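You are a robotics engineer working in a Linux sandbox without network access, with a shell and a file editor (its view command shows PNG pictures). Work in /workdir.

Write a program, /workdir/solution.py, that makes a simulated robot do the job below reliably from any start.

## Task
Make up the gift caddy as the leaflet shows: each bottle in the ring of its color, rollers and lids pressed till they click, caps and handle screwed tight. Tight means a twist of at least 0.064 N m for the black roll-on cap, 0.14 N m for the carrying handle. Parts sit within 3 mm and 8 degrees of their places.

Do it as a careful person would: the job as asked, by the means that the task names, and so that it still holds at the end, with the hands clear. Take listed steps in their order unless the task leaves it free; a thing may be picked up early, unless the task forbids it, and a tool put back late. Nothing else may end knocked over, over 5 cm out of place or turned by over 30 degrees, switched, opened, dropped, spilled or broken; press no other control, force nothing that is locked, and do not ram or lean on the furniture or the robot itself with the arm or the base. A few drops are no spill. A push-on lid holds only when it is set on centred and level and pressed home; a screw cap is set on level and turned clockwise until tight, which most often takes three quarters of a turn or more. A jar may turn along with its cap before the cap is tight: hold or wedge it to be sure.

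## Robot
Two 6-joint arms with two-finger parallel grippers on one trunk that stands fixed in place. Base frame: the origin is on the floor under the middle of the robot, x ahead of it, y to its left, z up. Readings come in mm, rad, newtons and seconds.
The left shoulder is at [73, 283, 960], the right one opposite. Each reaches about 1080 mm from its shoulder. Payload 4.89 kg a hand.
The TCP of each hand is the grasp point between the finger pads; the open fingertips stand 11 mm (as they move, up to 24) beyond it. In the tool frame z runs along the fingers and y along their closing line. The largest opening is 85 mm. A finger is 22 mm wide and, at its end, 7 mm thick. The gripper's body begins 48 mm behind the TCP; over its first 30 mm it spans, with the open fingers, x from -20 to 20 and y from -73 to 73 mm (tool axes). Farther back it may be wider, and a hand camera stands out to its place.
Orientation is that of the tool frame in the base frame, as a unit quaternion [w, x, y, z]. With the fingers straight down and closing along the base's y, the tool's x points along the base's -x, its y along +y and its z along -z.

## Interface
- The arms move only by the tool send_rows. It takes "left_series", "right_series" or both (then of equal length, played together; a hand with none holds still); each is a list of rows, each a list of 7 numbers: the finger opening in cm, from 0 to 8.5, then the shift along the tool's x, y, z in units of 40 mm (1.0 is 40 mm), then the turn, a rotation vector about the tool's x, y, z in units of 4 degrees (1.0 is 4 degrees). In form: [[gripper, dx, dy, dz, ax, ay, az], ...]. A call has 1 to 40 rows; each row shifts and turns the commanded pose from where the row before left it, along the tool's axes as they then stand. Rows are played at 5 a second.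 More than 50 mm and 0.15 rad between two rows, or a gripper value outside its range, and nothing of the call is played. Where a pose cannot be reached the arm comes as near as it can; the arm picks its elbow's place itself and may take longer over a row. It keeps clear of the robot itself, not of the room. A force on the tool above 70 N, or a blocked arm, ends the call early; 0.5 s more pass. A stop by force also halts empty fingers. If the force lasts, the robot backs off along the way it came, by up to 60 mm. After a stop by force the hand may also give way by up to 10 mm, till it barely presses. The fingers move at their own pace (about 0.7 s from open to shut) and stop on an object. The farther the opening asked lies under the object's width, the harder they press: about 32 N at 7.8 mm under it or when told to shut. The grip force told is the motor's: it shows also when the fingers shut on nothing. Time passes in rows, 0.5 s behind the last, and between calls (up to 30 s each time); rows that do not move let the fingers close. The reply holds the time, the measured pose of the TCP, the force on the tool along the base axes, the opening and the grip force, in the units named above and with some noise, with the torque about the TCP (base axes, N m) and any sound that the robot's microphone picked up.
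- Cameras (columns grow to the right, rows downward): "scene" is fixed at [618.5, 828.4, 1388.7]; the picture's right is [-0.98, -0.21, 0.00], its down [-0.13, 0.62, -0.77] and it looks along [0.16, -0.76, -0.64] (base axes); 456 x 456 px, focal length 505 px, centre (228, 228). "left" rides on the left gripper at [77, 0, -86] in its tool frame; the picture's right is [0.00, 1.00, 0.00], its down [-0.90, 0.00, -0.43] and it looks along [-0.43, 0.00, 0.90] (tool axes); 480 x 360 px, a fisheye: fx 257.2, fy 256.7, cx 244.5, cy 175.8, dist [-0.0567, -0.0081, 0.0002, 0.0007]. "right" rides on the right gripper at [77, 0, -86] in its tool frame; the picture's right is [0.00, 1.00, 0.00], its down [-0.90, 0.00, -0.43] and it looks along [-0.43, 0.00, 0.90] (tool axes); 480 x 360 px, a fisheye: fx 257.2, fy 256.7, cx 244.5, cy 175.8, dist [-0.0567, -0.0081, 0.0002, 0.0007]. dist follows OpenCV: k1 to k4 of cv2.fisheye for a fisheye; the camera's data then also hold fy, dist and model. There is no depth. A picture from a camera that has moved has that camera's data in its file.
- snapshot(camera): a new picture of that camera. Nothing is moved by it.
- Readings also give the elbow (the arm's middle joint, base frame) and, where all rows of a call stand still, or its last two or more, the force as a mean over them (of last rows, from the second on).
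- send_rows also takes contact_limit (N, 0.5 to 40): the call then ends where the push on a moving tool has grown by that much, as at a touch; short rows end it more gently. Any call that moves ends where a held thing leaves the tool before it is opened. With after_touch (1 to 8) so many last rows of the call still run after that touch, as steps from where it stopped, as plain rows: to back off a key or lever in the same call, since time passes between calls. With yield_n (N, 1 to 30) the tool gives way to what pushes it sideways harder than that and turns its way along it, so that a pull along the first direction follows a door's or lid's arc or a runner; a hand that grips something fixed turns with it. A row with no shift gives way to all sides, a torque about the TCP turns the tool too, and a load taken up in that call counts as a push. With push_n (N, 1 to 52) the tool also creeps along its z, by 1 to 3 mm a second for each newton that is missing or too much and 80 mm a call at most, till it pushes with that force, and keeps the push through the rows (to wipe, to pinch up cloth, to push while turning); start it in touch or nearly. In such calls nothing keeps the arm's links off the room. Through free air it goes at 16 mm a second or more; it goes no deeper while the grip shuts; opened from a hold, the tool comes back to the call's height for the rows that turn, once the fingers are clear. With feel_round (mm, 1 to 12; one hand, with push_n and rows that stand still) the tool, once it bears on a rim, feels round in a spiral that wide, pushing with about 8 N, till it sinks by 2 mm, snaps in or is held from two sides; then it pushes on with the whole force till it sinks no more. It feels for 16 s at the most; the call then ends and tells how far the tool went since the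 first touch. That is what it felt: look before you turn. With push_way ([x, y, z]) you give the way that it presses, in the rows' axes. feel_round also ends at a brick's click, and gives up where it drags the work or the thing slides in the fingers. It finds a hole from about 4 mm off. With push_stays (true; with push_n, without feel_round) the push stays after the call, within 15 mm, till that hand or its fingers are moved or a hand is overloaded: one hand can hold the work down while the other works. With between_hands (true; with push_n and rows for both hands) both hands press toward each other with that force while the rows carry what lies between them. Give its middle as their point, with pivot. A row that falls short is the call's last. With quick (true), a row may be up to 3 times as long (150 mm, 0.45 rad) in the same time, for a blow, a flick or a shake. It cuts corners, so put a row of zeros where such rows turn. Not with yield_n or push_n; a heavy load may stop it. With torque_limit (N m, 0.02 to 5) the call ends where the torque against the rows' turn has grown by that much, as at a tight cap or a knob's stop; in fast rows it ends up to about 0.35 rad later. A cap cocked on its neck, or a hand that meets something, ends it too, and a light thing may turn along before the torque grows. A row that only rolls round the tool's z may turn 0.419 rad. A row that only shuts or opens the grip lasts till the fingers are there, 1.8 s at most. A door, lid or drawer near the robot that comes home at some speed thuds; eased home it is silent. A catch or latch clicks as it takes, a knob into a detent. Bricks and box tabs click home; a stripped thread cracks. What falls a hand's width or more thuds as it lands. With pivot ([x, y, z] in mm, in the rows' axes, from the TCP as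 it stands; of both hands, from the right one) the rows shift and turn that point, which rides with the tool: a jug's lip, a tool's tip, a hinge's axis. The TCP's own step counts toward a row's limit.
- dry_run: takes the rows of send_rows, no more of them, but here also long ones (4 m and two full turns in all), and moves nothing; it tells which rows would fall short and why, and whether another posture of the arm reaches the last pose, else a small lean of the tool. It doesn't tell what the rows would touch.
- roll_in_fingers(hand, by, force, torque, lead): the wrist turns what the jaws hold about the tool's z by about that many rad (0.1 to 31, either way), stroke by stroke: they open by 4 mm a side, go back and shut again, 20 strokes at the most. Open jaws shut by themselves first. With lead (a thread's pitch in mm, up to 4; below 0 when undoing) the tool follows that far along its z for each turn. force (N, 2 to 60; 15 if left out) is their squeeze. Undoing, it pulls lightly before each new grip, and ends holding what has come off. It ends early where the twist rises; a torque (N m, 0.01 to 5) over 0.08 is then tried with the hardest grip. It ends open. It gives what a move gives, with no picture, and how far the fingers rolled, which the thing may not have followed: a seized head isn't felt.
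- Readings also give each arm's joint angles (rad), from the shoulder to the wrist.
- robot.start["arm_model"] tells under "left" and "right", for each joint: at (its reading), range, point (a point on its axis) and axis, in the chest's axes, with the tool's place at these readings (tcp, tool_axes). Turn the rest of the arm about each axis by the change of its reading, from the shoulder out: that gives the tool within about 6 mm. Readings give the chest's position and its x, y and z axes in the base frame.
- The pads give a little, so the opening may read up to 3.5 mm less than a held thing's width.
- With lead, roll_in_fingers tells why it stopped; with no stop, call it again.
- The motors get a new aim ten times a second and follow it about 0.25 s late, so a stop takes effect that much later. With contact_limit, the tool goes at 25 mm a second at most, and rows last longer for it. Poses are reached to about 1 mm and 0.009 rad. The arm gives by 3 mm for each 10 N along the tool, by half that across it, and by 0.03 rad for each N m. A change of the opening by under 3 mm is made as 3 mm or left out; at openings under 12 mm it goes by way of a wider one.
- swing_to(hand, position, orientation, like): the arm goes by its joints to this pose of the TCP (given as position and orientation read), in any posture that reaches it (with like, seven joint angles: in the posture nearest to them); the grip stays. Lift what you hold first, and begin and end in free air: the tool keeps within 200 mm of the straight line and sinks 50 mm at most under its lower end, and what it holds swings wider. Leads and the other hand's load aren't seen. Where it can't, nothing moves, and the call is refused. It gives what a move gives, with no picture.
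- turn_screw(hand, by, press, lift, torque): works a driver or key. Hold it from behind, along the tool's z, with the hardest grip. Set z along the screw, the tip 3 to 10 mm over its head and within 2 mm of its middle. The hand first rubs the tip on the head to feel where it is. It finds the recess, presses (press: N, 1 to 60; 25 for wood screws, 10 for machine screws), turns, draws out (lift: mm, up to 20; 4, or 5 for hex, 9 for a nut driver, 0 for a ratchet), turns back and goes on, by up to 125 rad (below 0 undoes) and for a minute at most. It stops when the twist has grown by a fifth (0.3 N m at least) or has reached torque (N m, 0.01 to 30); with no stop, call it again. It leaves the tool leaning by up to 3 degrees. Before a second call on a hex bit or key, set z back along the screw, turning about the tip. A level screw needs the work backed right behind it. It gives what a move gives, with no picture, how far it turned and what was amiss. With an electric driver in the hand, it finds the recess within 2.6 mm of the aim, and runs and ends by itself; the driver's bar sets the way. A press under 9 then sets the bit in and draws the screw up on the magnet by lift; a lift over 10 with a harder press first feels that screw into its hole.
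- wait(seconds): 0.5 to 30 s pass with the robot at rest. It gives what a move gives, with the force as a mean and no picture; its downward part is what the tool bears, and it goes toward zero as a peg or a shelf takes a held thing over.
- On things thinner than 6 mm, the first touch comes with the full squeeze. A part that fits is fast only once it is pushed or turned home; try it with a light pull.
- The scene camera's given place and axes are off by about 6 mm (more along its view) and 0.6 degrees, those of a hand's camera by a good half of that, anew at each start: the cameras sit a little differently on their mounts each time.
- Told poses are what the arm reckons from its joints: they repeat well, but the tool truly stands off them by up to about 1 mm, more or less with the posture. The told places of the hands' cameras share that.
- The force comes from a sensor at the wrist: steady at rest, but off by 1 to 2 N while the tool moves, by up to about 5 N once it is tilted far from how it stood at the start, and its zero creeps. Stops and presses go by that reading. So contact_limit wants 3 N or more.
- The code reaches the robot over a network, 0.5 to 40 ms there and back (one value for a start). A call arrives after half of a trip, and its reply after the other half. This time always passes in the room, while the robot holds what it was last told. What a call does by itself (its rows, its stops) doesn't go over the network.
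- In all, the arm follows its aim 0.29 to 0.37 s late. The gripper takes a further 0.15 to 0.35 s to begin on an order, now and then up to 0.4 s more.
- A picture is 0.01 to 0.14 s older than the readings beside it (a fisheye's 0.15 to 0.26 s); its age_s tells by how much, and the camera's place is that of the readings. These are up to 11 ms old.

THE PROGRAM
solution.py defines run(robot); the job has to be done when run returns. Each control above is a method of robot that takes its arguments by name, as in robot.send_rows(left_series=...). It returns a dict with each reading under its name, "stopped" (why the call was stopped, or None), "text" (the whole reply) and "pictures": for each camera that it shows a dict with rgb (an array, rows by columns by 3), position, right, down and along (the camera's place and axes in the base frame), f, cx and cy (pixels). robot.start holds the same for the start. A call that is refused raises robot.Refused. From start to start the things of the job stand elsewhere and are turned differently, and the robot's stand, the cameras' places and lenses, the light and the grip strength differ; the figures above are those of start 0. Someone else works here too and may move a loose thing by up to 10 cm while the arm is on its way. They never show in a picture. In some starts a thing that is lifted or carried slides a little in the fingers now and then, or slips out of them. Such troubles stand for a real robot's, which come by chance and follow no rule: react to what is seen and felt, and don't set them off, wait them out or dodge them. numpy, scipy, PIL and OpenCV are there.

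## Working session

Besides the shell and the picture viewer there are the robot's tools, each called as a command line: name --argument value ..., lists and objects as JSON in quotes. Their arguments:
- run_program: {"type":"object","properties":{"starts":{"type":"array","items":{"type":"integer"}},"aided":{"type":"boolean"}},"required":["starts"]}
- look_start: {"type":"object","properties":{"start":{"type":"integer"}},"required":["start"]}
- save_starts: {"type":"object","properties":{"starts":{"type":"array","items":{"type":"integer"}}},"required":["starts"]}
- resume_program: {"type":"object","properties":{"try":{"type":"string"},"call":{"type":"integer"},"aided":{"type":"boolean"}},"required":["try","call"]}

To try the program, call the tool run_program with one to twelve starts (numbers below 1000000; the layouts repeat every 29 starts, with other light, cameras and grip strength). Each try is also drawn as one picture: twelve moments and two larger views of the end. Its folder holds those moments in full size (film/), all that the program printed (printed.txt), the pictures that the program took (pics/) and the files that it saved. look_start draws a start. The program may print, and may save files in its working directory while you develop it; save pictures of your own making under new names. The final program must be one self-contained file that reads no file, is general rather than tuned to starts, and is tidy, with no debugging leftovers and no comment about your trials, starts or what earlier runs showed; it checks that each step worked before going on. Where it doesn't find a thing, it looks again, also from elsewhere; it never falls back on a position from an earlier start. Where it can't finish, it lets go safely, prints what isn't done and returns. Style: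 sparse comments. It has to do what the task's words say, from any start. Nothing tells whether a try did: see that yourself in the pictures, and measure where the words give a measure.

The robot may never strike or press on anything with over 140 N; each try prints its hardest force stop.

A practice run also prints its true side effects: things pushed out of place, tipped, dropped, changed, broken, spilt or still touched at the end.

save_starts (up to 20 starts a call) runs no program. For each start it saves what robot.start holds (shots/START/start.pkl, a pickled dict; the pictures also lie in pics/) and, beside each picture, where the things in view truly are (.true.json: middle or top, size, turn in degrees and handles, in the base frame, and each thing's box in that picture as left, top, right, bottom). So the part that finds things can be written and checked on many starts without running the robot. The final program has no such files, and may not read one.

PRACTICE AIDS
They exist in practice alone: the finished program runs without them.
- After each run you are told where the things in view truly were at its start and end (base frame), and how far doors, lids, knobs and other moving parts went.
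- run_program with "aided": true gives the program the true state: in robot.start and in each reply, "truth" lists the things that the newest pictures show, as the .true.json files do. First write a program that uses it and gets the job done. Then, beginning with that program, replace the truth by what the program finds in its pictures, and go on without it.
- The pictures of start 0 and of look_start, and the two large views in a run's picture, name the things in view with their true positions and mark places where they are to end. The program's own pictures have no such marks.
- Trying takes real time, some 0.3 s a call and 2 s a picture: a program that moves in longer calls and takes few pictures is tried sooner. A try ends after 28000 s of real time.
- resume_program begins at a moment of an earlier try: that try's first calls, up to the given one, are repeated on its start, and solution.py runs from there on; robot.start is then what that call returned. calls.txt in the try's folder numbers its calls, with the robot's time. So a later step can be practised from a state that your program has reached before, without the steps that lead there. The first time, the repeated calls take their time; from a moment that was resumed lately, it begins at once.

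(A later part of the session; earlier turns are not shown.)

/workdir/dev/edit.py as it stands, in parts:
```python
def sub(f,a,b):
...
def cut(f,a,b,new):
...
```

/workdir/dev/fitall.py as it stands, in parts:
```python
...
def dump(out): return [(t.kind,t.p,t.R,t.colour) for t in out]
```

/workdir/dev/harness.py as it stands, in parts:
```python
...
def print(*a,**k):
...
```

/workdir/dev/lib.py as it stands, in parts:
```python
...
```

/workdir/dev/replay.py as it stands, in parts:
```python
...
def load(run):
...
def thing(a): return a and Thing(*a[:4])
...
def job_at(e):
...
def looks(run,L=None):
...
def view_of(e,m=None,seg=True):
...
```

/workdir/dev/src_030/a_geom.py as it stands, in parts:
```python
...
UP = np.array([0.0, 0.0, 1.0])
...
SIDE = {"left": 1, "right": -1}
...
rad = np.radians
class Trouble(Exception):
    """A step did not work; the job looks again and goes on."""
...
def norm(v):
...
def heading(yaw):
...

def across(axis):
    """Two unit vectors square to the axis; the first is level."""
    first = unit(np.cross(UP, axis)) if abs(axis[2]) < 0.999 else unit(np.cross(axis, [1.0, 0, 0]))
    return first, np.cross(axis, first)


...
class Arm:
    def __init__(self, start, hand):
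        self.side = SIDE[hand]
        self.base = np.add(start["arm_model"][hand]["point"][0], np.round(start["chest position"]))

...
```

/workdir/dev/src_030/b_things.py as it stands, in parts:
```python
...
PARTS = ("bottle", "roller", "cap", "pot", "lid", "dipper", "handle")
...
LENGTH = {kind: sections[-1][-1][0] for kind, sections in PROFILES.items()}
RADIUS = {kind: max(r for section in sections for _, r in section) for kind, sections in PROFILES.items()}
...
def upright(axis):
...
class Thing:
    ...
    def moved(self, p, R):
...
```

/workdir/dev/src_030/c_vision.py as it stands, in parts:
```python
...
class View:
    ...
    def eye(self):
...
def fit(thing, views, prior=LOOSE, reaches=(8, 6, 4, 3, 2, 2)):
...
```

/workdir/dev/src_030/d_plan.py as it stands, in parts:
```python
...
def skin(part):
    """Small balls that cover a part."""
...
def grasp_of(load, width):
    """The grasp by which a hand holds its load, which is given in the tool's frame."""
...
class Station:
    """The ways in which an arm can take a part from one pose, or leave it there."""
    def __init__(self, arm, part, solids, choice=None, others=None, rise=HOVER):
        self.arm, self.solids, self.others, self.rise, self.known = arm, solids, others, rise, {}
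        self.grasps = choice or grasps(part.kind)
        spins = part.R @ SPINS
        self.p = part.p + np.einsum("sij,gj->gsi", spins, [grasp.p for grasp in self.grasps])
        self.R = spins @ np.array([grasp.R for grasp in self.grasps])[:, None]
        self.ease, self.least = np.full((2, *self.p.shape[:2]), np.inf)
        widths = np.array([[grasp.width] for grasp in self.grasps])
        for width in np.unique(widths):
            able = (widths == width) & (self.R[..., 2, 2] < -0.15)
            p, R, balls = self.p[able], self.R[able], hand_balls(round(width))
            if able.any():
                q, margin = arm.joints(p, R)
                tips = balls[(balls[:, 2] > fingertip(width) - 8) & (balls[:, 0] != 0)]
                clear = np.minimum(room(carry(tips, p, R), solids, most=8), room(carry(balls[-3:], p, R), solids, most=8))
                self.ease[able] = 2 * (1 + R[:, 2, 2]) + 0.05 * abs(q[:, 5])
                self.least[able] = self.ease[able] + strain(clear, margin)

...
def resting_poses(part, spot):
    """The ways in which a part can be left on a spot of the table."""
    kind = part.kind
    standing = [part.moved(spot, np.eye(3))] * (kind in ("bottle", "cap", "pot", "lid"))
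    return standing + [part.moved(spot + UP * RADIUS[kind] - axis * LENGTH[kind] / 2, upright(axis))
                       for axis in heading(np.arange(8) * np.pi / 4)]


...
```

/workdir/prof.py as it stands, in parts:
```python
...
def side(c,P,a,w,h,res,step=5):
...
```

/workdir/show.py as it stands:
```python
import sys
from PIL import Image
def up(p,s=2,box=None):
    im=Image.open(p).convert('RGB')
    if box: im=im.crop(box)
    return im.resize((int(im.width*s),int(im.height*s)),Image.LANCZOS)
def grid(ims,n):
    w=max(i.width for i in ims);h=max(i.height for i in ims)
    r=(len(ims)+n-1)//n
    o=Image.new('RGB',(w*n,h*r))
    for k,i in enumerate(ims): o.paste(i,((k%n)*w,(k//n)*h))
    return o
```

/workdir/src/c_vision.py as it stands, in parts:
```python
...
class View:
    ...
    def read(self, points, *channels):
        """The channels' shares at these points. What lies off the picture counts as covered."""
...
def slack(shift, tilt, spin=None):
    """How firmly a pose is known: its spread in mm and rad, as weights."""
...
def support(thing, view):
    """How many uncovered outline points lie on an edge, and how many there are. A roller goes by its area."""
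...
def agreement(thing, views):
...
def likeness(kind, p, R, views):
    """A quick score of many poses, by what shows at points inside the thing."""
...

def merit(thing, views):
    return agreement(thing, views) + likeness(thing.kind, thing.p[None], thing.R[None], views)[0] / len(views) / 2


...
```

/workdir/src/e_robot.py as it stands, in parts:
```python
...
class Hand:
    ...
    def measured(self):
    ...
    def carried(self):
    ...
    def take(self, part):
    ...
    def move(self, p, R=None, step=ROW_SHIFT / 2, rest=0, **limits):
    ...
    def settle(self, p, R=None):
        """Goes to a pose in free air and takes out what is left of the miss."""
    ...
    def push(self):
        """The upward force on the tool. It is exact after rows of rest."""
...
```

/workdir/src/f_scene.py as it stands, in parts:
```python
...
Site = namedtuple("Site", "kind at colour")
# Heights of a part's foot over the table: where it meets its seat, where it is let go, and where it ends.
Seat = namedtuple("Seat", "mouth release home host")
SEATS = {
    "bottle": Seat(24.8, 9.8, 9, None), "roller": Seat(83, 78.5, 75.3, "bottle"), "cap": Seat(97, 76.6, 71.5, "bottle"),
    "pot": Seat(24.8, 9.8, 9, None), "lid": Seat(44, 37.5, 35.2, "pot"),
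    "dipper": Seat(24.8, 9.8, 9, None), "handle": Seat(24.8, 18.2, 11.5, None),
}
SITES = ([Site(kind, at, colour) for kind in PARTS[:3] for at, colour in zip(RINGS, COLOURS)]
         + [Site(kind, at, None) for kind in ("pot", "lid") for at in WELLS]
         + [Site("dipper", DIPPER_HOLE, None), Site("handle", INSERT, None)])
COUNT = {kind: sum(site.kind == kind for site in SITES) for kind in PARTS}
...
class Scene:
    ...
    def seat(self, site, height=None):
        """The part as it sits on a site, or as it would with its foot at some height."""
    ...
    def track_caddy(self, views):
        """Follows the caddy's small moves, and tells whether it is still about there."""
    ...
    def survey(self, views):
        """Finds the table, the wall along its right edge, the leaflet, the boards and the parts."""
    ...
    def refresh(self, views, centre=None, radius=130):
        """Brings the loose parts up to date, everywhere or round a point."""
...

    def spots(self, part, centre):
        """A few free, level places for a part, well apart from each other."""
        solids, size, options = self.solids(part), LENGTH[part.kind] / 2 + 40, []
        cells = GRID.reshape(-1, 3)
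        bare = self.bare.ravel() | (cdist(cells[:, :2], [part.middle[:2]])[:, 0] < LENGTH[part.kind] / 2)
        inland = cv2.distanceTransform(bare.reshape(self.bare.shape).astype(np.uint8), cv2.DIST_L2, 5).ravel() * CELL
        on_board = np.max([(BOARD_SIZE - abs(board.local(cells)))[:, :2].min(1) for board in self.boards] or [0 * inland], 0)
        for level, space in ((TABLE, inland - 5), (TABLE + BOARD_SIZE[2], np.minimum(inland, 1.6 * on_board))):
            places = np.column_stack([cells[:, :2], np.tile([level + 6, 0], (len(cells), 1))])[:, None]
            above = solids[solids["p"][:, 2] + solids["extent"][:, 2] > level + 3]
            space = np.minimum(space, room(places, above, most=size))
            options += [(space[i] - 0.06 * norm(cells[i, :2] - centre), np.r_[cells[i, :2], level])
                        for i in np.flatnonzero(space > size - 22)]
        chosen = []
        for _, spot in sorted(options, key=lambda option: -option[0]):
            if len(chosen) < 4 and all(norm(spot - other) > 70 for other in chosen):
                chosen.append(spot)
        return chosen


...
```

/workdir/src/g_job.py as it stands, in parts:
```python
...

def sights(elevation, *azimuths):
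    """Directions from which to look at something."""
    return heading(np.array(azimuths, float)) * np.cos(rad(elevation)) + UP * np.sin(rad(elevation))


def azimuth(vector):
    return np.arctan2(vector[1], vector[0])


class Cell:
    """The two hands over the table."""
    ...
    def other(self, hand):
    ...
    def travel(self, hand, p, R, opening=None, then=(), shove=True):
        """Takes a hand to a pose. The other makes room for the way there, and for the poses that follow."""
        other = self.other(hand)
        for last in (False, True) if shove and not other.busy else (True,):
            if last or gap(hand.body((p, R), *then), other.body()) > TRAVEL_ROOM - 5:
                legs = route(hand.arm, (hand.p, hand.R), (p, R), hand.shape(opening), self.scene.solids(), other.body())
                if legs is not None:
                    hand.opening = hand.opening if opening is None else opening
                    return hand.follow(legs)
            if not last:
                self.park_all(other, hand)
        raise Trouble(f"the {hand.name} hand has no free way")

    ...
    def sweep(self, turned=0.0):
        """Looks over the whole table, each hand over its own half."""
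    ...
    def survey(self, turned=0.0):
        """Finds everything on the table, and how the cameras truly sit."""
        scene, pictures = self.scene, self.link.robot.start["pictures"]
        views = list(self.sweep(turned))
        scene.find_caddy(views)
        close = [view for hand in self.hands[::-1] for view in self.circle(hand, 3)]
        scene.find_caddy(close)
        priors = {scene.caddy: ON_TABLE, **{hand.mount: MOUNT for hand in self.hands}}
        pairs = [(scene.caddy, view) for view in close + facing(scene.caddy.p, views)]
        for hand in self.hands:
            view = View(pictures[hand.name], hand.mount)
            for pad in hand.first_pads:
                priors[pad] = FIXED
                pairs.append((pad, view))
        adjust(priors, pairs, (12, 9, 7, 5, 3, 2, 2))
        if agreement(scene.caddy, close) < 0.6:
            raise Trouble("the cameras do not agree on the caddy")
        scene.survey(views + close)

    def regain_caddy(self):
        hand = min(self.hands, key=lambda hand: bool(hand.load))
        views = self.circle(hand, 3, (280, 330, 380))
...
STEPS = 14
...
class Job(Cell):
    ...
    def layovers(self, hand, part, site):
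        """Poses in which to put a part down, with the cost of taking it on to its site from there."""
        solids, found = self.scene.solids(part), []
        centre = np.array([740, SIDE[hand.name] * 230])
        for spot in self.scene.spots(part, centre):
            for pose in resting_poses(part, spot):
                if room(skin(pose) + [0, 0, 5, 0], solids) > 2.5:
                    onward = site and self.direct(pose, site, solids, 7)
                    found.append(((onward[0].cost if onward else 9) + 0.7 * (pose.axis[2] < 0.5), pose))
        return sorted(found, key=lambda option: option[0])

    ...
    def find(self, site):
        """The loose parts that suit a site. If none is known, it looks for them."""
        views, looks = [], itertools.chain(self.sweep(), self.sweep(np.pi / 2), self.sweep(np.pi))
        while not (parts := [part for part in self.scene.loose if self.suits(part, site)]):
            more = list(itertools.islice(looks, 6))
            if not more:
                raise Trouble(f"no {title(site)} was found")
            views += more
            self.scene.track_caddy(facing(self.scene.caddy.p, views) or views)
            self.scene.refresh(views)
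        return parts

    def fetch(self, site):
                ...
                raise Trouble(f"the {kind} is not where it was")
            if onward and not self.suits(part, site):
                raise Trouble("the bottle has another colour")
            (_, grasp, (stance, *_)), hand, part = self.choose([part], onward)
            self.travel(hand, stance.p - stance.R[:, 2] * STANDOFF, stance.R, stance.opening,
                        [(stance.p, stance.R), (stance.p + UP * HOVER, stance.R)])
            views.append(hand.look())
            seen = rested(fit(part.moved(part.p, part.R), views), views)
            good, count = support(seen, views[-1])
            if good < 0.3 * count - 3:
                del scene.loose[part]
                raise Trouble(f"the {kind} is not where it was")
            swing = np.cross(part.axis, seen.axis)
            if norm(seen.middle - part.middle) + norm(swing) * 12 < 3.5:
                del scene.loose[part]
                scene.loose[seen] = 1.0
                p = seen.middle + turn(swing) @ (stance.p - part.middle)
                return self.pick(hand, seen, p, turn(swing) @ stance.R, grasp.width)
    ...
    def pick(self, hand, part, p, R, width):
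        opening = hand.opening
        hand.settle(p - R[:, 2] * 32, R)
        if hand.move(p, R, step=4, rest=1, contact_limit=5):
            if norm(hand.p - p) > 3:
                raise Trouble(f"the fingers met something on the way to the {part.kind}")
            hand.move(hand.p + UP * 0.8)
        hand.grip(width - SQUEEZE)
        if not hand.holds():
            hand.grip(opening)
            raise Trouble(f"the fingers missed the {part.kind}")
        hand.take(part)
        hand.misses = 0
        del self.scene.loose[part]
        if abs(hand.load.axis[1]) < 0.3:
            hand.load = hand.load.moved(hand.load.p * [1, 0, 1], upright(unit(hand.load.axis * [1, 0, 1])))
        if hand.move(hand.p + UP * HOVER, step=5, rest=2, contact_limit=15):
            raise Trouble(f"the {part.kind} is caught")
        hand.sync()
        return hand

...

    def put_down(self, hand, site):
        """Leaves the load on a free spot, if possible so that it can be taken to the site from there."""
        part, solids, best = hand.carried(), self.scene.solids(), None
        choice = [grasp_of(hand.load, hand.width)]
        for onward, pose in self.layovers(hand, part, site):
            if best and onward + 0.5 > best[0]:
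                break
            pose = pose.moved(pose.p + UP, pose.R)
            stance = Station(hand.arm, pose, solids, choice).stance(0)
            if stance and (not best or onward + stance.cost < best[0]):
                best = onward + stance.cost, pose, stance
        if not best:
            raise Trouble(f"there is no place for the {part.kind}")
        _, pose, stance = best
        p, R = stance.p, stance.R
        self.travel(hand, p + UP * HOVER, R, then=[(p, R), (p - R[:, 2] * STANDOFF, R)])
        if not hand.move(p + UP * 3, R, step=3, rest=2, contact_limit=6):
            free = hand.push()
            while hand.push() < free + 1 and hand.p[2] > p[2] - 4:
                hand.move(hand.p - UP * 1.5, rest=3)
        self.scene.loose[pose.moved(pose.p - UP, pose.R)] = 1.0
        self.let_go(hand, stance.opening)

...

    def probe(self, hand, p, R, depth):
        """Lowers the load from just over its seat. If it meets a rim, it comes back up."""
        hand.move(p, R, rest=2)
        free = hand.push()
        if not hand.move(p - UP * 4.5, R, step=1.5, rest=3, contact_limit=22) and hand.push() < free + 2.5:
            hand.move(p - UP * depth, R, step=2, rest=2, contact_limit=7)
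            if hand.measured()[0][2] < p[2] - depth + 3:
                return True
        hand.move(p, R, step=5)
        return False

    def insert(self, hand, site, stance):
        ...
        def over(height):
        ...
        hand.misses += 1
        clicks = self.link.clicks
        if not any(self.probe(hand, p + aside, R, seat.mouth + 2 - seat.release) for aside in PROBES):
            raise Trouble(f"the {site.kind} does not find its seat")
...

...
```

```bash
cd /workdir; awk '$1<300' runs/030_start102/log.txt | grep -v probe | cut -c1-220 | head -50; echo; awk '$1>150 && $1<720' runs/030_start103/log.txt | grep -v probe| cut -c1-210 | head -70
```

```text
  62.0 survey [838.99, -56.45, 739.53] {'bottle': 2, 'roller': 4, 'cap': 4, 'pot': 3, 'lid': 3, 'dipper': 0, 'handle': 1} [('bottle board', array([808., 224.])), ('pot board', array([ 808., -326.]))] [1009.0, -35.0, 740.
  62.0 -- lavender bottle (-84, 46) real 115 cpu 15
  90.2 pick left bottle [980.6, 258.9, 753.0] [1.0, -0.05, 0.0] lean 0 open 44
  94.6    #46 pick l [954.9, 260.1, 795.7] F [-0.6, 0.2, 1.2] Tz 0.0 w 43.9  stopped in row 5 (left hand): the force on the tool changed by as much
  94.6 TROUBLE the fingers met something on the way to the bottle
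  97.3 -- lavender bottle (-84, 46) real 160 cpu 23
 112.7 pick left bottle [980.7, 259.1, 753.0] [1.0, -0.05, 0.0] lean 0 open 44
 117.0    #56 pick l [955.4, 260.1, 795.7] F [-0.1, 0.4, 0.6] Tz 0.01 w 43.9  stopped in row 5 (left hand): the force on the tool changed by as much
 117.0 TROUBLE the fingers met something on the way to the bottle
 119.7 -- lavender bottle (-84, 46) real 188 cpu 30
 135.1 pick left bottle [980.4, 259.0, 753.0] [1.0, -0.05, 0.0] lean 0 open 44
 139.6    #66 pick l [954.6, 259.7, 796.0] F [-0.1, -0.3, 0.8] Tz 0.0 w 43.9  stopped in row 5 (left hand): the force on the tool changed by as much
 139.6 TROUBLE the fingers met something on the way to the bottle
 142.3 -- green bottle (-28, 46) real 219 cpu 37
 154.7 pick left bottle [752.3, 401.2, 753.0] [-0.01, 1.0, 0.0] lean 45 open 44
 165.5  load dp [0.37, 0.02, 1.19] da 1.6 agree 0.79
 165.5  got 25.8
 176.2  load dp [-0.52, -0.23, 1.68] da 1.8 agree 0.56
 176.2  gauge dp [-0.52, -0.23, 1.68] target [-0.25, 0.4] agree [0.56, 0.2, 0.95, 0.92]
 179.3  load dp [-0.21, -0.08, 1.42] da 1.2 agree 0.53
 179.3  gauge dp [-0.21, -0.08, 1.42] target [0.13, 0.5] agree [0.53, 0.09, 0.92, 0.9]
 230.6 TROUBLE the bottle does not find its seat
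 236.0 -- green bottle (-28, 46) real 344 cpu 39
 239.1  load dp [-1.01, 0.11, 1.51] da 2.0 agree 0.61
 239.1  gauge dp [-1.01, 0.11, 1.51] target [-1.12, 0.07] agree [0.61, 0.1, 0.95, 0.9]
 242.3  load dp [1.1, 0.1, -1.8] da 0.8 agree 0.51
 242.3  gauge dp [1.1, 0.1, -1.8] target [-0.03, 0.12] agree [0.51, 0.12, 0.9, 0.89]
 259.8  confirm bottle [0.17, -0.31, -0.27] tilt 0.5 agree 0.69
 259.8 -- green bottle (-28, 46) real 381 cpu 40
 259.8 -- rose bottle (28, 46) real 381 cpu 40
 284.5 TROUBLE the bottle is not where it was
 290.4 -- rose bottle (28, 46) real 416 cpu 42

 153.3  load dp [-0.43, 0.03, 1.76] da 0.4 agree 0.64
 153.3  gauge dp [0.19, 0.03, 0.78] target [-0.06, 0.39] agree [0.62, 0.35, 0.91, 0.92]
 156.3  load dp [-1.19, 0.1, 1.21] da 0.4 agree 0.54
 156.3  gauge dp [-1.19, 0.1, 1.21] target [-0.12, 0.25] agree [0.54, 0.18, 0.9, 0.88]
 205.3 TROUBLE the bottle does not find its seat
 210.7 -- green bottle (-28, 46) real 314 cpu 19
 214.4  load dp [0.57, -0.06, -0.72] da 1.2 agree 0.61
 214.4  gauge dp [0.67, -0.09, -1.12] target [0.27, -0.23] agree [0.6, 0.38, 0.92, 0.88]
 217.5  load dp [-0.23, -0.09, 1.02] da 1.5 agree 0.52
 217.5  gauge dp [-0.23, -0.09, 1.02] target [-0.0, -0.12] agree [0.52, 0.16, 0.87, 0.87]
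 234.3  confirm bottle [-0.98, 0.38, -0.59] tilt 0.6 agree 0.61
 234.3 -- green bottle (-28, 46) real 353 cpu 20
 234.3 -- rose bottle (28, 46) real 353 cpu 20
 244.9 pick left bottle [954.0, 147.9, 777.0] [0.0, 0.0, 1.0] lean 15 open 44
 255.4  load dp [-1.34, -0.07, 0.52] da 0.5 agree 0.51
 255.4  got 25.5
 267.1  load dp [-0.49, -0.11, -0.76] da 1.9 agree 0.60
 267.1  gauge dp [0.43, -0.19, -0.56] target [0.28, 0.16] agree [0.58, 0.65, 0.91, 0.87]
 270.1  load dp [0.93, 0.04, 1.82] da 0.3 agree 0.64
 270.1  gauge dp [0.94, 0.03, 1.87] target [-0.05, -0.17] agree [0.65, 0.58, 0.85, 0.86]
 282.7  confirm bottle [-0.26, -0.51, 0.24] tilt 0.8 agree 0.54
 282.7 -- rose bottle (28, 46) real 425 cpu 23
 282.7 -- citrus bottle (84, 46) real 425 cpu 23
 301.8 pick left bottle [977.7, 255.7, 753.0] [1.0, -0.05, 0.0] lean 0 open 44
 312.4  load dp [1.21, 0.03, -0.89] da 0.7 agree 0.64
 312.4  got 25.5
 325.0    #192 put_down l [879.5, 54.8, 774.6] F [0.72, -1.15, -0.18] Tz 0.0 w 25.5  
 326.5    #193 put_down l [879.7, 55.1, 773.5] F [0.35, -1.06, 0.28] Tz 0.01 w 25.5  
 327.9    #194 put_down l [879.6, 54.8, 772.1] F [0.31, -0.84, 0.53] Tz 0.01 w 25.5  
 329.4    #195 put_down l [879.7, 54.8, 771.9] F [-0.51, 0.01, 3.74] Tz -0.02 w 25.5  
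 333.5 put down [880.0, 30.0, 753.0] [-0.0, -1.0, 0.0]
 333.5 -- citrus bottle (84, 46) real 501 cpu 37
 350.1 pick right bottle [879.2, 30.0, 753.0] [-0.02, -1.0, 0.0] lean 45 open 44
 360.8  load dp [-1.28, 0.04, 3.08] da 6.5 agree 0.75
 360.8  got 25.5
 371.1  load dp [0.81, -0.04, 0.56] da 7.8 agree 0.70
 371.1  gauge dp [1.87, -0.05, -1.16] target [-0.1, -0.24] agree [0.66, 0.43, 0.86, 0.74]
 376.8  load dp [-1.99, -0.12, 3.3] da 1.2 agree 0.59
 376.8  gauge dp [-1.99, -0.12, 3.3] target [-0.09, 0.01] agree [0.59, 0.09, 0.84, 0.73]
 425.8 TROUBLE the bottle does not find its seat
 431.1 -- citrus bottle (84, 46) real 602 cpu 39
 434.1  load dp [0.53, 0.0, -0.77] da 0.3 agree 0.62
 434.1  gauge dp [1.19, -0.01, -2.38] target [-0.06, -0.0] agree [0.63, 0.35, 0.88, 0.76]
 435.7  load dp [-1.22, -0.1, 2.23] da 0.4 agree 0.56
 435.7  gauge dp [-1.22, -0.1, 2.23] target [0.25, 0.0] agree [0.56, 0.14, 0.84, 0.74]
 484.8 TROUBLE the bottle does not find its seat
 490.1 -- citrus bottle (84, 46) real 669 cpu 40
 500.1    #305 put_down r [711.1, -300.6, 809.0] F [0.85, -0.27, -0.73] Tz 0.05 w 25.5  
 501.5    #306 put_down r [710.9, -300.6, 807.8] F [0.62, -0.24, -0.98] Tz 0.05 w 25.5  
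 503.0    #307 put_down r [710.9, -300.4, 805.7] F [0.6, 0.1, -0.72] Tz -0.02 w 25.5  
 504.4    #308 put_down r [711.1, -300.3, 804.6] F [0.92, 0.24, -0.66] Tz -0.01 w 25.5  
 505.9    #309 put_down r [711.0, -300.3, 803.8] F [0.74, 0.12, 1.71] Tz -0.02 w 25.5  
 510.0 put down [730.0, -300.0, 787.0] [0.0, 0.0, 1.0]
 510.0 -- citrus bottle (84, 46) real 692 cpu 43
 519.2 TROUBLE the bottle is not where it was
 524.6 -- citrus bottle (84, 46) real 702 cpu 43
 568.4 TROUBLE the bottle is not where it was
 573.8 -- citrus bottle (84, 46) real 745 cpu 47
 660.2 TROUBLE the bottle is not where it was
 665.7 -- citrus bottle (84, 46) real 844 cpu 57
```

```bash
cd /workdir/dev; export OPENBLAS_NUM_THREADS=1; S=70 C="[730,-300,787]" python ev.py 030_start103 510 530 2 | tail -3; cp ../v/a.png ../v/b.png; awk '$1>190 && $1<330' ../runs/030_start111/log.txt | grep -v probe| cut -c1-210 | head -20; cat evpick.py; cat pk.py
```

```text
 198.9  confirm bottle [-0.78, -0.61, -0.48] tilt 1.2 agree 0.50
 198.9 -- green bottle (-28, 46) real 306 cpu 28
 198.9 -- rose bottle (28, 46) real 306 cpu 28
 209.4 TROUBLE the bottle is not where it was
 215.0 -- rose bottle (28, 46) real 327 cpu 32
 320.6 TROUBLE the bottle is not where it was
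 326.2 -- rose bottle (28, 46) real 466 cpu 51
# re-runs examine on the looks before each pick
import sys
from replay import *
tl=lambda a:np.degrees(np.arccos(np.clip(a[2],-1,1)))
kind=sys.argv[1]; rows=[]
for run in sorted(os.listdir('/workdir/runs')):
    if not any(a in run for a in sys.argv[2:]) or not os.path.exists(f'/workdir/runs/{run}/log.pkl'): continue
    L=load(run); looks(run,L); recent=[]
    for e in L:
        if e['event']=='advance': recent=[]; part=None
        if e['event']=='look' and e['tag']=='fetch': recent.append(e)
        if len(recent)==2 and e is recent[-1]:
            c=e['position']+e['along']*190; m=e['model']
            def off(a): return sum(norm(np.cross(thing(a).middle-x['position'],unit(x['along']*np.cos(.105)-x['down']*np.sin(.105)))) for x in recent)
            part=thing(min(m['loose'],key=off))
            if part.kind!=kind: continue
            j=job_at(e); V=[view_of(x) for x in recent]; part=min(j.scene.loose,key=lambda t:norm(t.middle-part.middle)); mid=part.middle
            T=[x for x in e['truth'] if x['name'].endswith(kind) and norm(x['centre']-mid)<25]; x=T and min(T,key=lambda x:norm(x['centre']-mid))
            new=j.scene.examine(part,V)
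            if not new or not x:
                print(run[9:],'%.0f'%e['t'],'found' if new else 'none','truth',x and (x['centre'],x['tilt']),mid.round()); continue
            d=new.middle-x['centre']; dy=(np.degrees(azimuth(new.axis))-x['yaw'])%180-90; rows.append([*d,tl(new.axis)-x['tilt'],dy if abs(x['tilt']-90)<3 else 0,agreement(new,V)])
            if norm(d)>2 or abs(rows[-1][3])>5 or abs(rows[-1][4])>12: print(run[9:],'%.0f'%e['t'],np.round(rows[-1],1),x['centre'],x['tilt'])
print(len(rows),np.mean(rows,0).round(2),np.percentile(np.abs(rows),[10,50,90],axis=0).round(2))
# the three looks before some picks
import sys
from ev import *
ims=[]
for a in sys.argv[1:]:
    s,t=a.split('@'); run=[r for r in os.listdir('/workdir/runs') if r.endswith('start'+s)][-1]; L=load(run); E=looks(run,L)
    i=min((k for k,e in enumerate(L) if e['event']=='pick'),key=lambda k:abs(L[k]['t']-float(t))); part=thing(L[i]['part'])
    for e in [e for e in L[:i] if e['event']=='look'][-3:]: ims.append(panel(e,L[i],200,float(os.environ.get('S',22)),part.middle))
grid(ims,3).save('/workdir/v/a.png')
```

View /workdir/v/b.png

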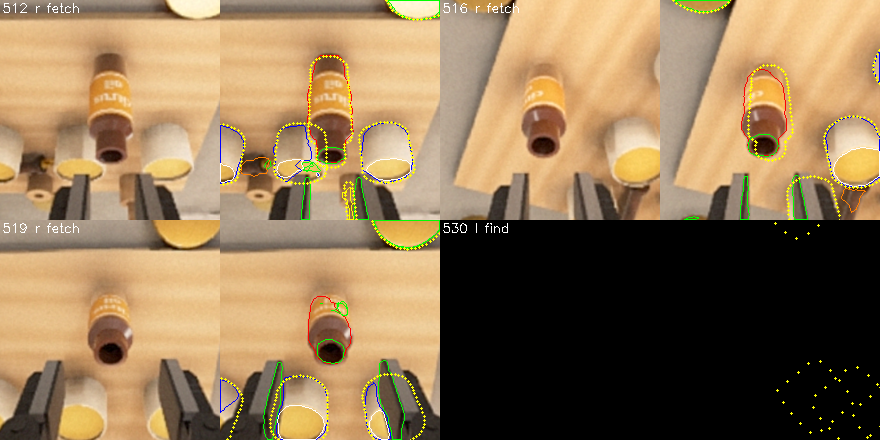

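```bash
cd /workdir/dev; awk '$1>3805 && $1<4200' ../runs/030_start111/log.txt | grep -v probe| cut -c1-210 | head -40; cat > tr.py <<'E'
# python tr.py run name : how the truth of a thing changes over the looks
import sys
from replay import *
L=load(sys.argv[1]); last={}
for e in L:
    for t in (e.get('truth') or []) if e['event']=='look' else []:
        if any(n in t['name'] for n in sys.argv[2:]):
            k=np.r_[t['centre'],t.get('tilt',0)/2,t['yaw']*('caddy' in t['name'])]
            if t['name'] not in last or abs(k-last[t['name']]).max()>3: print('%.0f'%e['t'],e['tag'],t['name'],t['centre'],t.get('tilt'),t['yaw']); last[t['name']]=k
E
python tr.py 030_start111 caddy lavender; for s in 101 102 103 104 105 106 107 108 109 110 112; do echo $s; python tr.py 030_start$s caddy; done
```

```text
3810.7 TROUBLE the rose cap does not sit in its place
3818.0  confirm cap [0.32, -0.19, 0.5] tilt 0.7 agree 0.53
3818.0  confirm lid [-0.19, 0.37, -0.08] tilt 1.1 agree 0.72
3818.0  confirm lid [-0.46, 0.08, -0.13] tilt 0.3 agree 0.74
3818.0  confirm lid [-0.14, 0.09, -0.22] tilt 2.0 agree 0.76
3818.0  confirm dipper [-0.3, 0.6, -0.67] tilt 1.5 agree 0.54
3818.0 -- rose cap (28, 46) real 4930 cpu 365
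3929.5 pick right cap [709.4, -1.8, 826.5] [-0.01, 0.0, 1.0] lean 1 open 43.6
3939.9  load dp [2.45, -0.01, -3.56] da 0.6 agree 0.56
3939.9  got 25.2
3945.9 TROUBLE the caddy is not where it was
3970.0 -- rose cap (28, 46) real 5174 cpu 404
3979.9 TROUBLE the caddy is not where it was
4005.3 -- rose cap (28, 46) real 5274 cpu 406
4015.2 TROUBLE the caddy is not where it was
4040.1 -- rose cap (28, 46) real 5372 cpu 408
4050.0 TROUBLE the caddy is not where it was
4074.3 -- rose cap (28, 46) real 5459 cpu 412
4085.9    #2495 put_down r [671.7, -100.5, 809.8] F [0.0, -0.4, -0.3] Tz -0.06 w 24.9  stopped in row 3 (right hand): the force on the tool changed by as muc
4089.8 put down [670.0, -100.0, 756.0] [0.0, 0.0, 1.0]
4089.8 -- rose cap (28, 46) real 5494 cpu 417
4100.1 TROUBLE the cap is not where it was
4103.3 -- rose cap (28, 46) real 5506 cpu 418
4115.5 TROUBLE the cap is not where it was
4118.8 -- rose cap (28, 46) real 5520 cpu 419
4161.0 TROUBLE the cap is not where it was
4166.6 -- rose cap (28, 46) real 5566 cpu 423
2 survey caddy block [812.0, -77.0, 752.0] 0 20.0
2 survey lavender roll-on bottle [981.0, 238.0, 753.0] 90 -100.0
93 pick lavender roll-on bottle [982.0, 238.0, 793.0] 90 -101.0
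112 fetch lavender roll-on bottle [680.0, 430.0, 753.0] 90 -89.0
130 pick lavender roll-on bottle [680.0, 430.0, 792.0] 90 -89.0
140 insert lavender roll-on bottle [714.0, -62.0, 826.0] 1 161.0
143 insert lavender roll-on bottle [718.0, -62.0, 806.0] 1 161.0
155 insert lavender roll-on bottle [717.0, -63.0, 786.0] 0 161.0
3811 confirm caddy block [805.0, -12.0, 756.0] 3 23.0
3811 confirm lavender roll-on bottle [709.0, -1.0, 787.0] 3 164.0
3822 find caddy block [805.0, -12.0, 752.0] 0 23.0
3940 pick lavender roll-on bottle [710.0, -2.0, 826.0] 0 164.0
3946 insert caddy block [852.0, -23.0, 752.0] 0 25.0
3946 insert lavender roll-on bottle [823.0, -24.0, 833.0] 0 148.0
3958 regain_caddy lavender roll-on bottle [824.0, -25.0, 874.0] 0 148.0
3980 insert lavender roll-on bottle [825.0, -24.0, 833.0] 0 148.0
3992 regain_caddy lavender roll-on bottle [824.0, -24.0, 873.0] 0 148.0
4015 insert lavender roll-on bottle [826.0, -24.0, 833.0] 1 148.0
4027 regain_caddy lavender roll-on bottle [826.0, -24.0, 873.0] 0 148.0
4050 insert lavender roll-on bottle [826.0, -25.0, 834.0] 0 148.0
4062 regain_caddy lavender roll-on bottle [826.0, -24.0, 874.0] 0 148.0
4096 fetch lavender roll-on bottle [689.0, -103.0, 753.0] 90 105.0
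4217 pick lavender roll-on bottle [689.0, -104.0, 792.0] 90 105.0
4238 fetch lavender roll-on bottle [820.0, -319.0, 763.0] 90 90.0
4308 pick lavender roll-on bottle [820.0, -319.0, 802.0] 90 90.0
4331 fetch lavender roll-on bottle [691.0, -169.0, 753.0] 90 90.0
101
2 survey caddy block [741.0, -30.0, 752.0] 0 7.0
102
3 survey caddy block [839.0, -55.0, 752.0] 0 -93.0
103
2 survey caddy block [731.0, -63.0, 752.0] 0 -86.0
104
2 survey caddy block [786.0, -2.0, 752.0] 0 119.0
105
2 survey caddy block [806.0, 39.0, 752.0] 0 -88.0
106
2 survey caddy block [734.0, 76.0, 752.0] 0 169.0
107
2 survey caddy block [810.0, 20.0, 752.0] 0 -3.0
108
2 survey caddy block [804.0, -50.0, 752.0] 0 -100.0
109
2 survey caddy block [802.0, -50.0, 752.0] 0 -38.0
110
2 survey caddy block [828.0, 47.0, 752.0] 0 -98.0
112
2 survey caddy block [811.0, -59.0, 752.0] 0 -3.0
```

```bash
cd /workdir/dev; cat > e1.py <<'E'
from edit import *
sub('c_vision','''def merit(thing, views):
    return agreement(thing, views) + likeness(thing.kind, thing.p[None], thing.R[None], views)[0] / len(views) / 2''',
'''def presence(thing, views):
    """From -1, where the views show nothing of the thing, to 1 and over. What is covered counts neither way."""
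    return likeness(thing.kind, thing.p[None], thing.R[None], views)[0] / len(views)


def merit(thing, views):
    return agreement(thing, views) + presence(thing, views) / 2''')
sub('g_job','''            good, count = support(seen, views[-1])
            if good < 0.3 * count - 3:''','''            good, count = support(seen, views[-1])
            if good < 0.3 * count - 3 and presence(seen, views[-1:]) < 0.4:''')
sub('a_geom','''        self.side = SIDE[hand]
''','''        self.side, self.snags = SIDE[hand], []
''')
sub('d_plan','''                self.ease[able] = 2 * (1 + R[:, 2, 2]) + 0.05 * abs(q[:, 5])
''','''                snags = sum((norm(p - at) < 12) & ((R * axes).sum((1, 2)) > 2.8) for at, axes in arm.snags)
                self.ease[able] = 2 * (1 + R[:, 2, 2]) + 0.05 * abs(q[:, 5]) + 1.5 * snags
''')
sub('g_job','''        opening = hand.opening
        hand.settle(p - R[:, 2] * 32, R)
''','''        """Takes a part. Unless that works, the pose stays on the arm's list of snags, which plans avoid."""
        opening = hand.opening
        hand.arm.snags.append((p, R))
        hand.settle(p - R[:, 2] * 32, R)
''')
sub('g_job','''        hand.take(part)
        hand.misses = 0
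''','''        hand.take(part)
        hand.misses, hand.arm.snags = 0, []
''')
sub('d_plan','''    standing = [part.moved(spot, np.eye(3))] * (kind in ("bottle", "cap", "pot", "lid"))
    return standing + [part.moved(spot + UP * RADIUS[kind] - axis * LENGTH[kind] / 2, upright(axis))
                       for axis in heading(np.arange(8) * np.pi / 4)]
''','''    standing = [part.moved(spot, np.eye(3))] * (kind not in ("dipper", "handle"))
    return standing + slanted_poses(part, spot, 0)


def slanted_poses(part, spot, slope):
    """The part, touching a spot of the table, with its axis at a slope towards each of eight sides."""
    poses = [part.moved(spot, upright(axis)) for axis in sights(slope, *np.arange(8) * np.pi / 4)]
    return [pose.moved(pose.p + np.r_[(spot - pose.middle)[:2], spot[2] - skin(pose)[:, 2].min()], pose.R) for pose in poses]
''')
sub('g_job','''def sights(elevation, *azimuths):
    """Directions from which to look at something."""
    return heading(np.array(azimuths, float)) * np.cos(rad(elevation)) + UP * np.sin(rad(elevation))


def azimuth(vector):
    return np.arctan2(vector[1], vector[0])


''','')
sub('a_geom','''def across(axis):''','''def sights(elevation, *azimuths):
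    """Unit vectors that rise by some degrees."""
    return heading(np.array(azimuths, float)) * np.cos(rad(elevation)) + UP * np.sin(rad(elevation))


def azimuth(vector):
    return np.arctan2(vector[1], vector[0])


def across(axis):''')
cut('g_job','    def put_down(','        p, R = stance.p, stance.R\n','''    def makeshifts(self, hand, part):
        """Poses from which a part that cannot be laid flat topples by itself, the lowest first."""
        for cost, slope in enumerate((15, -15, 30, -30, 45, -45, 60, -60, 90, -90)):
            for spot in self.scene.spots(part, SIDE[hand.name]):
                yield from ((20 + cost, pose) for pose in slanted_poses(part, spot, slope))

    def put_down(self, hand, site):
        """Leaves the load on a free spot, if possible so that it can be taken to the site from there."""
        part, solids, best = hand.carried(), self.scene.solids(), None
        choice = [grasp_of(hand.load, hand.width)]
        for onward, pose in itertools.chain(self.layovers(hand, part, site), self.makeshifts(hand, part)):
            if best and onward + 0.5 > best[0]:
                break
            pose = pose.moved(pose.p + UP, pose.R)
            stance = Station(hand.arm, pose, solids, choice).stance(0)
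            if stance and (not best or onward + stance.cost < best[0]):
                best = onward + stance.cost, pose, stance
        if not best:
            raise Trouble(f"there is no place for the {part.kind}")
        _, pose, stance = best
''')
sub('g_job','''        centre = np.array([740, SIDE[hand.name] * 230])
        for spot in self.scene.spots(part, centre):''','''        for spot in self.scene.spots(part, SIDE[hand.name]):''')
sub('f_scene','''    def spots(self, part, centre):
        """A few free, level places for a part, well apart from each other."""''','''    def spots(self, part, side):
        """A few free, level places for a part, well apart from each other and rather on one side."""''')
sub('f_scene','''norm(cells[i, :2] - centre)''','''norm(cells[i, :2] - [740, side * 230])''')
sub('g_job','''        scene.survey(views + close)
''','''        scene.survey(views + close)
        if Counter(COUNT) - Counter(part.kind for part in scene.loose):
            scene.refresh(views + close + list(self.sweep(turned + np.pi / 2)))
''')
sub('f_scene','''# Heights of a part's foot over the table: where it meets its seat, where it is let go, and where it ends.
Seat = namedtuple("Seat", "mouth release home host")
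SEATS = {
    "bottle": Seat(24.8, 9.8, 9, None), "roller": Seat(83, 78.5, 75.3, "bottle"), "cap": Seat(97, 76.6, 71.5, "bottle"),
    "pot": Seat(24.8, 9.8, 9, None), "lid": Seat(44, 37.5, 35.2, "pot"),
    "dipper": Seat(24.8, 9.8, 9, None), "handle": Seat(24.8, 18.2, 11.5, None),
}''','''# Heights of a part's foot over the table: where it meets its seat, is surely in it, is let go, and ends.
Seat = namedtuple("Seat", "mouth inside release home host")
HOLE = Seat(24.8, 18, 9.8, 9, None)
SEATS = {
    "bottle": HOLE, "roller": Seat(83, 81.5, 78.5, 75.3, "bottle"), "cap": Seat(97, 79.6, 76.6, 71.5, "bottle"),
    "pot": HOLE, "lid": Seat(44, 40.5, 37.5, 35.2, "pot"), "dipper": HOLE, "handle": Seat(24.8, 21.2, 18.2, 11.5, None),
}''')
sub('g_job','''    def probe(self, hand, p, R, depth):
        """Lowers the load from just over its seat. If it meets a rim, it comes back up."""
        hand.move(p, R, rest=2)
        free = hand.push()''','''    def probe(self, hand, p, R, seat):
        """Lowers the load from 2 mm over its seat. If it meets a rim, it comes back up."""
        hand.move(p, R, rest=2)
        free, floor = hand.push(), p - UP * (seat.mouth + 2)''')
sub('g_job','''            hand.move(p - UP * depth, R, step=2, rest=2, contact_limit=7)
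            if hand.measured()[0][2] < p[2] - depth + 3:''','''            hand.move(floor + UP * seat.release, R, step=2, rest=2, contact_limit=7)
            if hand.measured()[0][2] < floor[2] + seat.inside:''')
sub('g_job','''self.probe(hand, p + aside, R, seat.mouth + 2 - seat.release)''','''self.probe(hand, p + aside, R, seat)''')
sub('g_job','''            if not more:
                raise''','''            if not more:
                self.steps[site] += STEPS // 3
                raise''')
E
cat edit.py; python e1.py; tail -2 t5.log
```

```text
def sub(f,a,b):
    f='/workdir/'+f; s=open(f).read(); assert s.count(a)==1,(f,s.count(a),a); open(f,'w').write(s.replace(a,b))
def cut(f,a,b,new):
    f='/workdir/'+f; s=open(f).read(); assert s.count(a)==1,(f,s.count(a),a); i=s.index(a); j=s.index(b,i) if b else len(s); open(f,'w').write(s[:i]+new+s[j:])
4695 0.20 92 241 153 165 113 405 308 90 51 208 77 213 99 96 121 108 87 128 166
7347 0.30 90 237 144 163 112 403 281 88 48 201 74 213 97 90 118 106 83 128 165
Traceback (most recent call last):
  File "/workdir/dev/e1.py", line 2, in <module>
    sub('c_vision','''def merit(thing, views):
    ~~~^^^^^^^^^^^^^^^^^^^^^^^^^^^^^^^^^^^^^^^
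        return agreement(thing, views) + likeness(thing.kind, thing.p[None], thing.R[None], views)[0] / len(views) / 2''',
        ^^^^^^^^^^^^^^^^^^^^^^^^^^^^^^^^^^^^^^^^^^^^^^^^^^^^^^^^^^^^^^^^^^^^^^^^^^^^^^^^^^^^^^^^^^^^^^^^^^^^^^^^^^^^^^^^^^
    ...<5 lines>...
    def merit(thing, views):
    ^^^^^^^^^^^^^^^^^^^^^^^^
        return agreement(thing, views) + presence(thing, views) / 2''')
        ^^^^^^^^^^^^^^^^^^^^^^^^^^^^^^^^^^^^^^^^^^^^^^^^^^^^^^^^^^^^^^^
  File "/workdir/dev/edit.py", line 2, in sub
    f='/workdir/'+f; s=open(f).read(); assert s.count(a)==1,(f,s.count(a),a); open(f,'w').write(s.replace(a,b))
                       ~~~~^^^
FileNotFoundError: [Errno 2] No such file or directory: '/workdir/c_vision'
```

```bash
cd /workdir/dev; cat > edit.py <<'E'
def path(f): return '/workdir/'+(f if '.' in f else f'src/{f}.py')
def sub(f,a,b):
    f=path(f); s=open(f).read(); assert s.count(a)==1,(f,s.count(a),a); open(f,'w').write(s.replace(a,b))
def cut(f,a,b,new):
    f=path(f); s=open(f).read(); assert s.count(a)==1,(f,s.count(a),a); i=s.index(a); j=s.index(b,i) if b else len(s); open(f,'w').write(s[:i]+new+s[j:])
E
grep -c presence ../src/c_vision.py; python e1.py; grep -n "makeshifts\|snags\|presence" ../src/*.py | cut -c1-150; tail -2 t5.log
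```

```text
0
../src/a_geom.py:131:        self.side, self.snags = SIDE[hand], []
../src/c_vision.py:285:def presence(thing, views):
../src/c_vision.py:291:    return agreement(thing, views) + presence(thing, views) / 2
../src/d_plan.py:143:                snags = sum((norm(p - at) < 12) & ((R * axes).sum((1, 2)) > 2.8) for at, axes in arm.snags)
../src/d_plan.py:144:                self.ease[able] = 2 * (1 + R[:, 2, 2]) + 0.05 * abs(q[:, 5]) + 1.5 * snags
../src/g_job.py:259:            if good < 0.3 * count - 3 and presence(seen, views[-1:]) < 0.4:
../src/g_job.py:271:        """Takes a part. Unless that works, the pose stays on the arm's list of snags, which plans avoid."""
../src/g_job.py:273:        hand.arm.snags.append((p, R))
../src/g_job.py:284:        hand.misses, hand.arm.snags = 0, []
../src/g_job.py:316:    def makeshifts(self, hand, part):
../src/g_job.py:326:        for onward, pose in itertools.chain(self.layovers(hand, part, site), self.makeshifts(hand, part)):
7347 0.30 90 237 144 163 112 403 281 88 48 201 74 213 97 90 118 106 83 128 165
9720 0.40 88 230 148 163 104 405 270 87 48 202 73 202 96 90 116 105 79 127 157
```

```bash
cd /workdir/dev; export OPENBLAS_NUM_THREADS=1; cat > evc.py <<'E'
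# confirm statistics: every site, judged in the views taken after an insertion or a screwing, against the truth
import sys
from replay import *
rows=[]
for run in sorted(os.listdir('/workdir/runs')):
    if not any(a in run for a in sys.argv[1:]) or not os.path.exists(f'/workdir/runs/{run}/log.pkl'): continue
    L=load(run); looks(run,L); site=None; armed=False; recent=[]
    for e in L:
        if e['event']=='advance': site=Site(*e['site']); armed=False; recent=[]
        if e['event']=='let_go': armed=True; recent=[]
        if e['event']=='look' and armed and e['tag'] in('insert','screw'):
            recent.append(e)
            if len(recent)==2:
                armed=False; j=job_at(e); V=[view_of(x) for x in recent]; s=j.scene; s.track_caddy(V); T=recent[0]['truth']+recent[1]['truth']
                nxt={'bottle':'roller','roller':'cap','pot':'lid'}.get(site.kind)
                cases=[(site,SEATS[site.kind].release-1 if e['tag']=='insert' else SEATS[site.kind].home+2,1)]+[(site._replace(kind=nxt),SEATS[nxt].release-1,0)]*bool(nxt) if True else []
                cases+=[(o,SEATS[o.kind].home,0) for o in SITES if o.kind==site.kind and o not in s.seated][:1]
                for st,h,own in cases:
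                    due=s.seat(st,h); seen=fit(s.seat(st,h),V,slack((1,1,2),.03),(8,6,4,3,2)); off=seen.middle-due.middle
                    tt=[t for t in T if t['name'].endswith(st.kind) and norm(t['centre']-due.middle)<7 and t['tilt']<10]
                    rows.append((run[9:],round(e['t']),st.kind,own,bool(tt),agreement(seen,V),presence(seen,V),norm(off[:2]),off[2],np.degrees(np.arccos(min(1,seen.axis[2])))))
pickle.dump(rows,open('evc.pkl','wb'))
for k in PARTS:
    for own in (1,0):
        R=[r for r in rows if r[2]==k and r[3]==own]
        if R:
            A=np.array([r[5:] for r in R]); A=np.c_[A[:,0]+A[:,1]/2,A]; print(k,own,len(R),'merit agree pres xy z tilt',*[np.percentile(A[:,i],[0,10,50,90,100]).round(2).tolist() for i in range(6)])
for r in rows:
    if r[3] and (not r[4] or r[5]+r[6]/2<.7): print(*[round(x,2) if isinstance(x,float) else x for x in r])
E
sed -i 's/cases=\[(site,\(.*\),1)\]+.*/cases=[(site,\1,1)]+([(site._replace(kind=nxt),SEATS[nxt].release-1,0)] if nxt else [])/' evc.py; cp net5.pkl net5a.pkl; time NET=net5a.pkl python evc.py 030_ 2>&1 | cut -c1-260; grep -n "NET" lib.py
```

```text
bottle 1 48 merit agree pres xy z tilt [0.91, 1.01, 1.12, 1.27, 1.32] [0.43, 0.49, 0.57, 0.72, 0.75] [0.9, 0.99, 1.1, 1.2, 1.26] [0.14, 0.18, 0.58, 1.15, 1.89] [-1.09, -0.85, -0.14, 0.82, 1.29] [0.16, 0.21, 0.84, 1.52, 2.3]
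bottle 0 36 merit agree pres xy z tilt [-0.64, -0.58, -0.36, -0.12, 0.21] [0.0, 0.01, 0.02, 0.08, 0.21] [-1.31, -1.18, -0.81, -0.33, -0.0] [0.07, 0.12, 0.43, 1.86, 3.43] [-4.38, -2.25, -0.46, 0.39, 1.15] [0.05, 0.08, 0.33, 1.82, 2.37]
roller 1 36 merit agree pres xy z tilt [0.24, 0.47, 1.21, 1.37, 1.38] [0.01, 0.22, 0.87, 0.91, 0.92] [0.23, 0.43, 0.67, 0.9, 0.93] [0.02, 0.15, 0.62, 1.46, 2.63] [-2.18, -1.93, -1.14, -0.49, 0.65] [0.31, 1.09, 2.21, 9.6, 58.2]
roller 0 78 merit agree pres xy z tilt [-0.44, -0.33, -0.21, -0.07, 1.18] [0.0, 0.0, 0.0, 0.02, 0.88] [-0.87, -0.68, -0.43, -0.13, 0.61] [0.06, 0.21, 0.83, 1.95, 3.99] [-7.47, -4.72, -1.73, 0.93, 4.11] [0.02, 0.17, 1.66, 4.63, 100.29]
cap 1 40 merit agree pres xy z tilt [1.05, 1.13, 1.34, 1.41, 1.48] [0.52, 0.57, 0.74, 0.85, 0.93] [0.93, 1.09, 1.13, 1.29, 1.29] [0.2, 0.38, 0.92, 1.45, 1.86] [-3.41, -2.59, -0.94, 0.76, 1.15] [0.08, 0.46, 1.19, 2.67, 4.57]
cap 0 68 merit agree pres xy z tilt [-0.41, -0.33, -0.2, -0.05, 0.14] [0.0, 0.0, 0.0, 0.03, 0.07] [-0.82, -0.68, -0.4, -0.15, 0.19] [0.0, 0.0, 0.02, 0.55, 1.77] [-1.17, -0.39, 0.0, 0.58, 2.27] [0.0, 0.0, 0.02, 0.38, 0.8]
pot 1 18 merit agree pres xy z tilt [1.1, 1.13, 1.18, 1.47, 1.49] [0.81, 0.83, 0.87, 0.89, 0.9] [0.56, 0.59, 0.63, 1.17, 1.2] [0.06, 0.13, 0.44, 0.81, 0.96] [-1.84, -1.25, -0.06, 0.62, 0.93] [0.05, 0.25, 0.77, 1.26, 1.63]
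pot 0 12 merit agree pres xy z tilt [-0.47, -0.43, -0.34, -0.04, 0.38] [0.0, 0.01, 0.02, 0.26, 0.41] [-0.95, -0.89, -0.73, -0.43, -0.07] [0.04, 0.06, 0.19, 3.81, 4.31] [-4.71, -3.03, 0.02, 2.91, 3.78] [0.05, 0.07, 0.2, 3.36, 4.05]
lid 1 18 merit agree pres xy z tilt [1.01, 1.08, 1.23, 1.32, 1.34] [0.49, 0.53, 0.61, 0.68, 0.7] [1.03, 1.09, 1.13, 1.29, 1.29] [0.28, 0.39, 0.79, 1.33, 1.74] [-1.32, -1.06, -0.43, 0.22, 0.87] [0.27, 0.44, 0.86, 1.85, 2.71]
lid 0 30 merit agree pres xy z tilt [-0.1, -0.08, -0.05, -0.01, 0.01] [0.0, 0.0, 0.01, 0.05, 0.05] [-0.29, -0.18, -0.11, -0.04, -0.01] [0.0, 0.0, 0.1, 0.97, 1.85] [-3.07, -0.4, 0.0, 1.79, 2.39] [0.0, 0.0, 0.07, 0.43, 0.9]
dipper 1 1 merit agree pres xy z tilt [0.95, 0.95, 0.95, 0.95, 0.95] [0.65, 0.65, 0.65, 0.65, 0.65] [0.6, 0.6, 0.6, 0.6, 0.6] [0.99, 0.99, 0.99, 0.99, 0.99] [2.03, 2.03, 2.03, 2.03, 2.03] [0.85, 0.85, 0.85, 0.85, 0.85]
handle 1 1 merit agree pres xy z tilt [0.78, 0.78, 0.78, 0.78, 0.78] [0.59, 0.59, 0.59, 0.59, 0.59] [0.39, 0.39, 0.39, 0.39, 0.39] [0.7, 0.7, 0.7, 0.7, 0.7] [-0.25, -0.25, -0.25, -0.25, -0.25] [1.23, 1.23, 1.23, 1.23, 1.23]
101 1112 cap 1 False 0.76 1.27 0.78 1.13 2.2
101 1196 cap 1 False 0.66 1.04 1.11 -3.13 1.61
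101 1874 lid 1 False 0.69 1.28 0.87 -0.44 0.88
101 1960 lid 1 False 0.63 1.29 1.09 -1.32 1.2
101 2017 lid 1 False 0.66 1.29 0.44 -1.01 0.43
102 497 bottle 1 False 0.56 0.9 0.39 -1.09 1.45
102 978 roller 1 False 0.01 0.64 1.04 0.65 19.2
102 1812 lid 1 False 0.62 1.11 0.76 -0.41 0.75
102 1875 lid 1 False 0.59 1.11 1.2 -0.33 0.72
102 1935 lid 1 False 0.65 1.13 0.81 -0.6 0.27
104 1689 cap 1 False 0.6 1.14 0.79 -1.0 2.69
104 1762 cap 1 False 0.74 1.09 1.86 -3.41 0.61
104 1947 lid 1 False 0.5 1.1 1.63 -0.17 2.71
104 2011 lid 1 False 0.68 1.13 0.92 -0.46 1.06
104 2077 lid 1 False 0.67 1.1 0.85 -0.69 0.83
107 1188 cap 1 False 0.69 1.09 1.15 -0.51 1.89
107 1280 cap 1 False 0.75 1.23 0.2 -2.51 1.11
107 3301 lid 1 False 0.58 1.12 0.43 -1.01 1.13
107 3364 lid 1 False 0.6 1.29 0.41 0.01 0.45
107 3429 lid 1 False 0.7 1.29 0.68 0.07 1.55
108 678 roller 1 False 0.34 0.56 0.9 -0.58 5.1
108 1721 roller 1 False 0.03 0.43 1.39 -0.85 14.09
108 2847 lid 1 False 0.49 1.03 0.28 0.21 1.22
108 2906 lid 1 False 0.56 1.11 0.32 0.23 0.57
108 2964 lid 1 False 0.54 1.09 1.05 0.87 0.5
109 593 roller 1 False 0.1 0.43 1.43 0.12 58.2
109 665 roller 1 False 0.09 0.37 2.63 0.29 32.37
111 2096 lid 1 False 0.65 1.29 1.74 -0.25 2.56
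111 2154 lid 1 False 0.58 1.29 0.54 -1.16 0.72
111 2215 lid 1 False 0.59 1.29 0.69 -0.96 1.06
111 2371 handle 1 False 0.59 0.39 0.7 -0.25 1.23
3:NETS=[_os.environ.get('NET','/workdir/dev/net4.pkl'),_os.environ.get('RNET','/workdir/dev/r2.pkl')]
5:def nets(): return [_pk.load(open(f,'rb')) for f in NETS]
real	0m46.541s
user	0m40.527s
sys	0m2.050s
```

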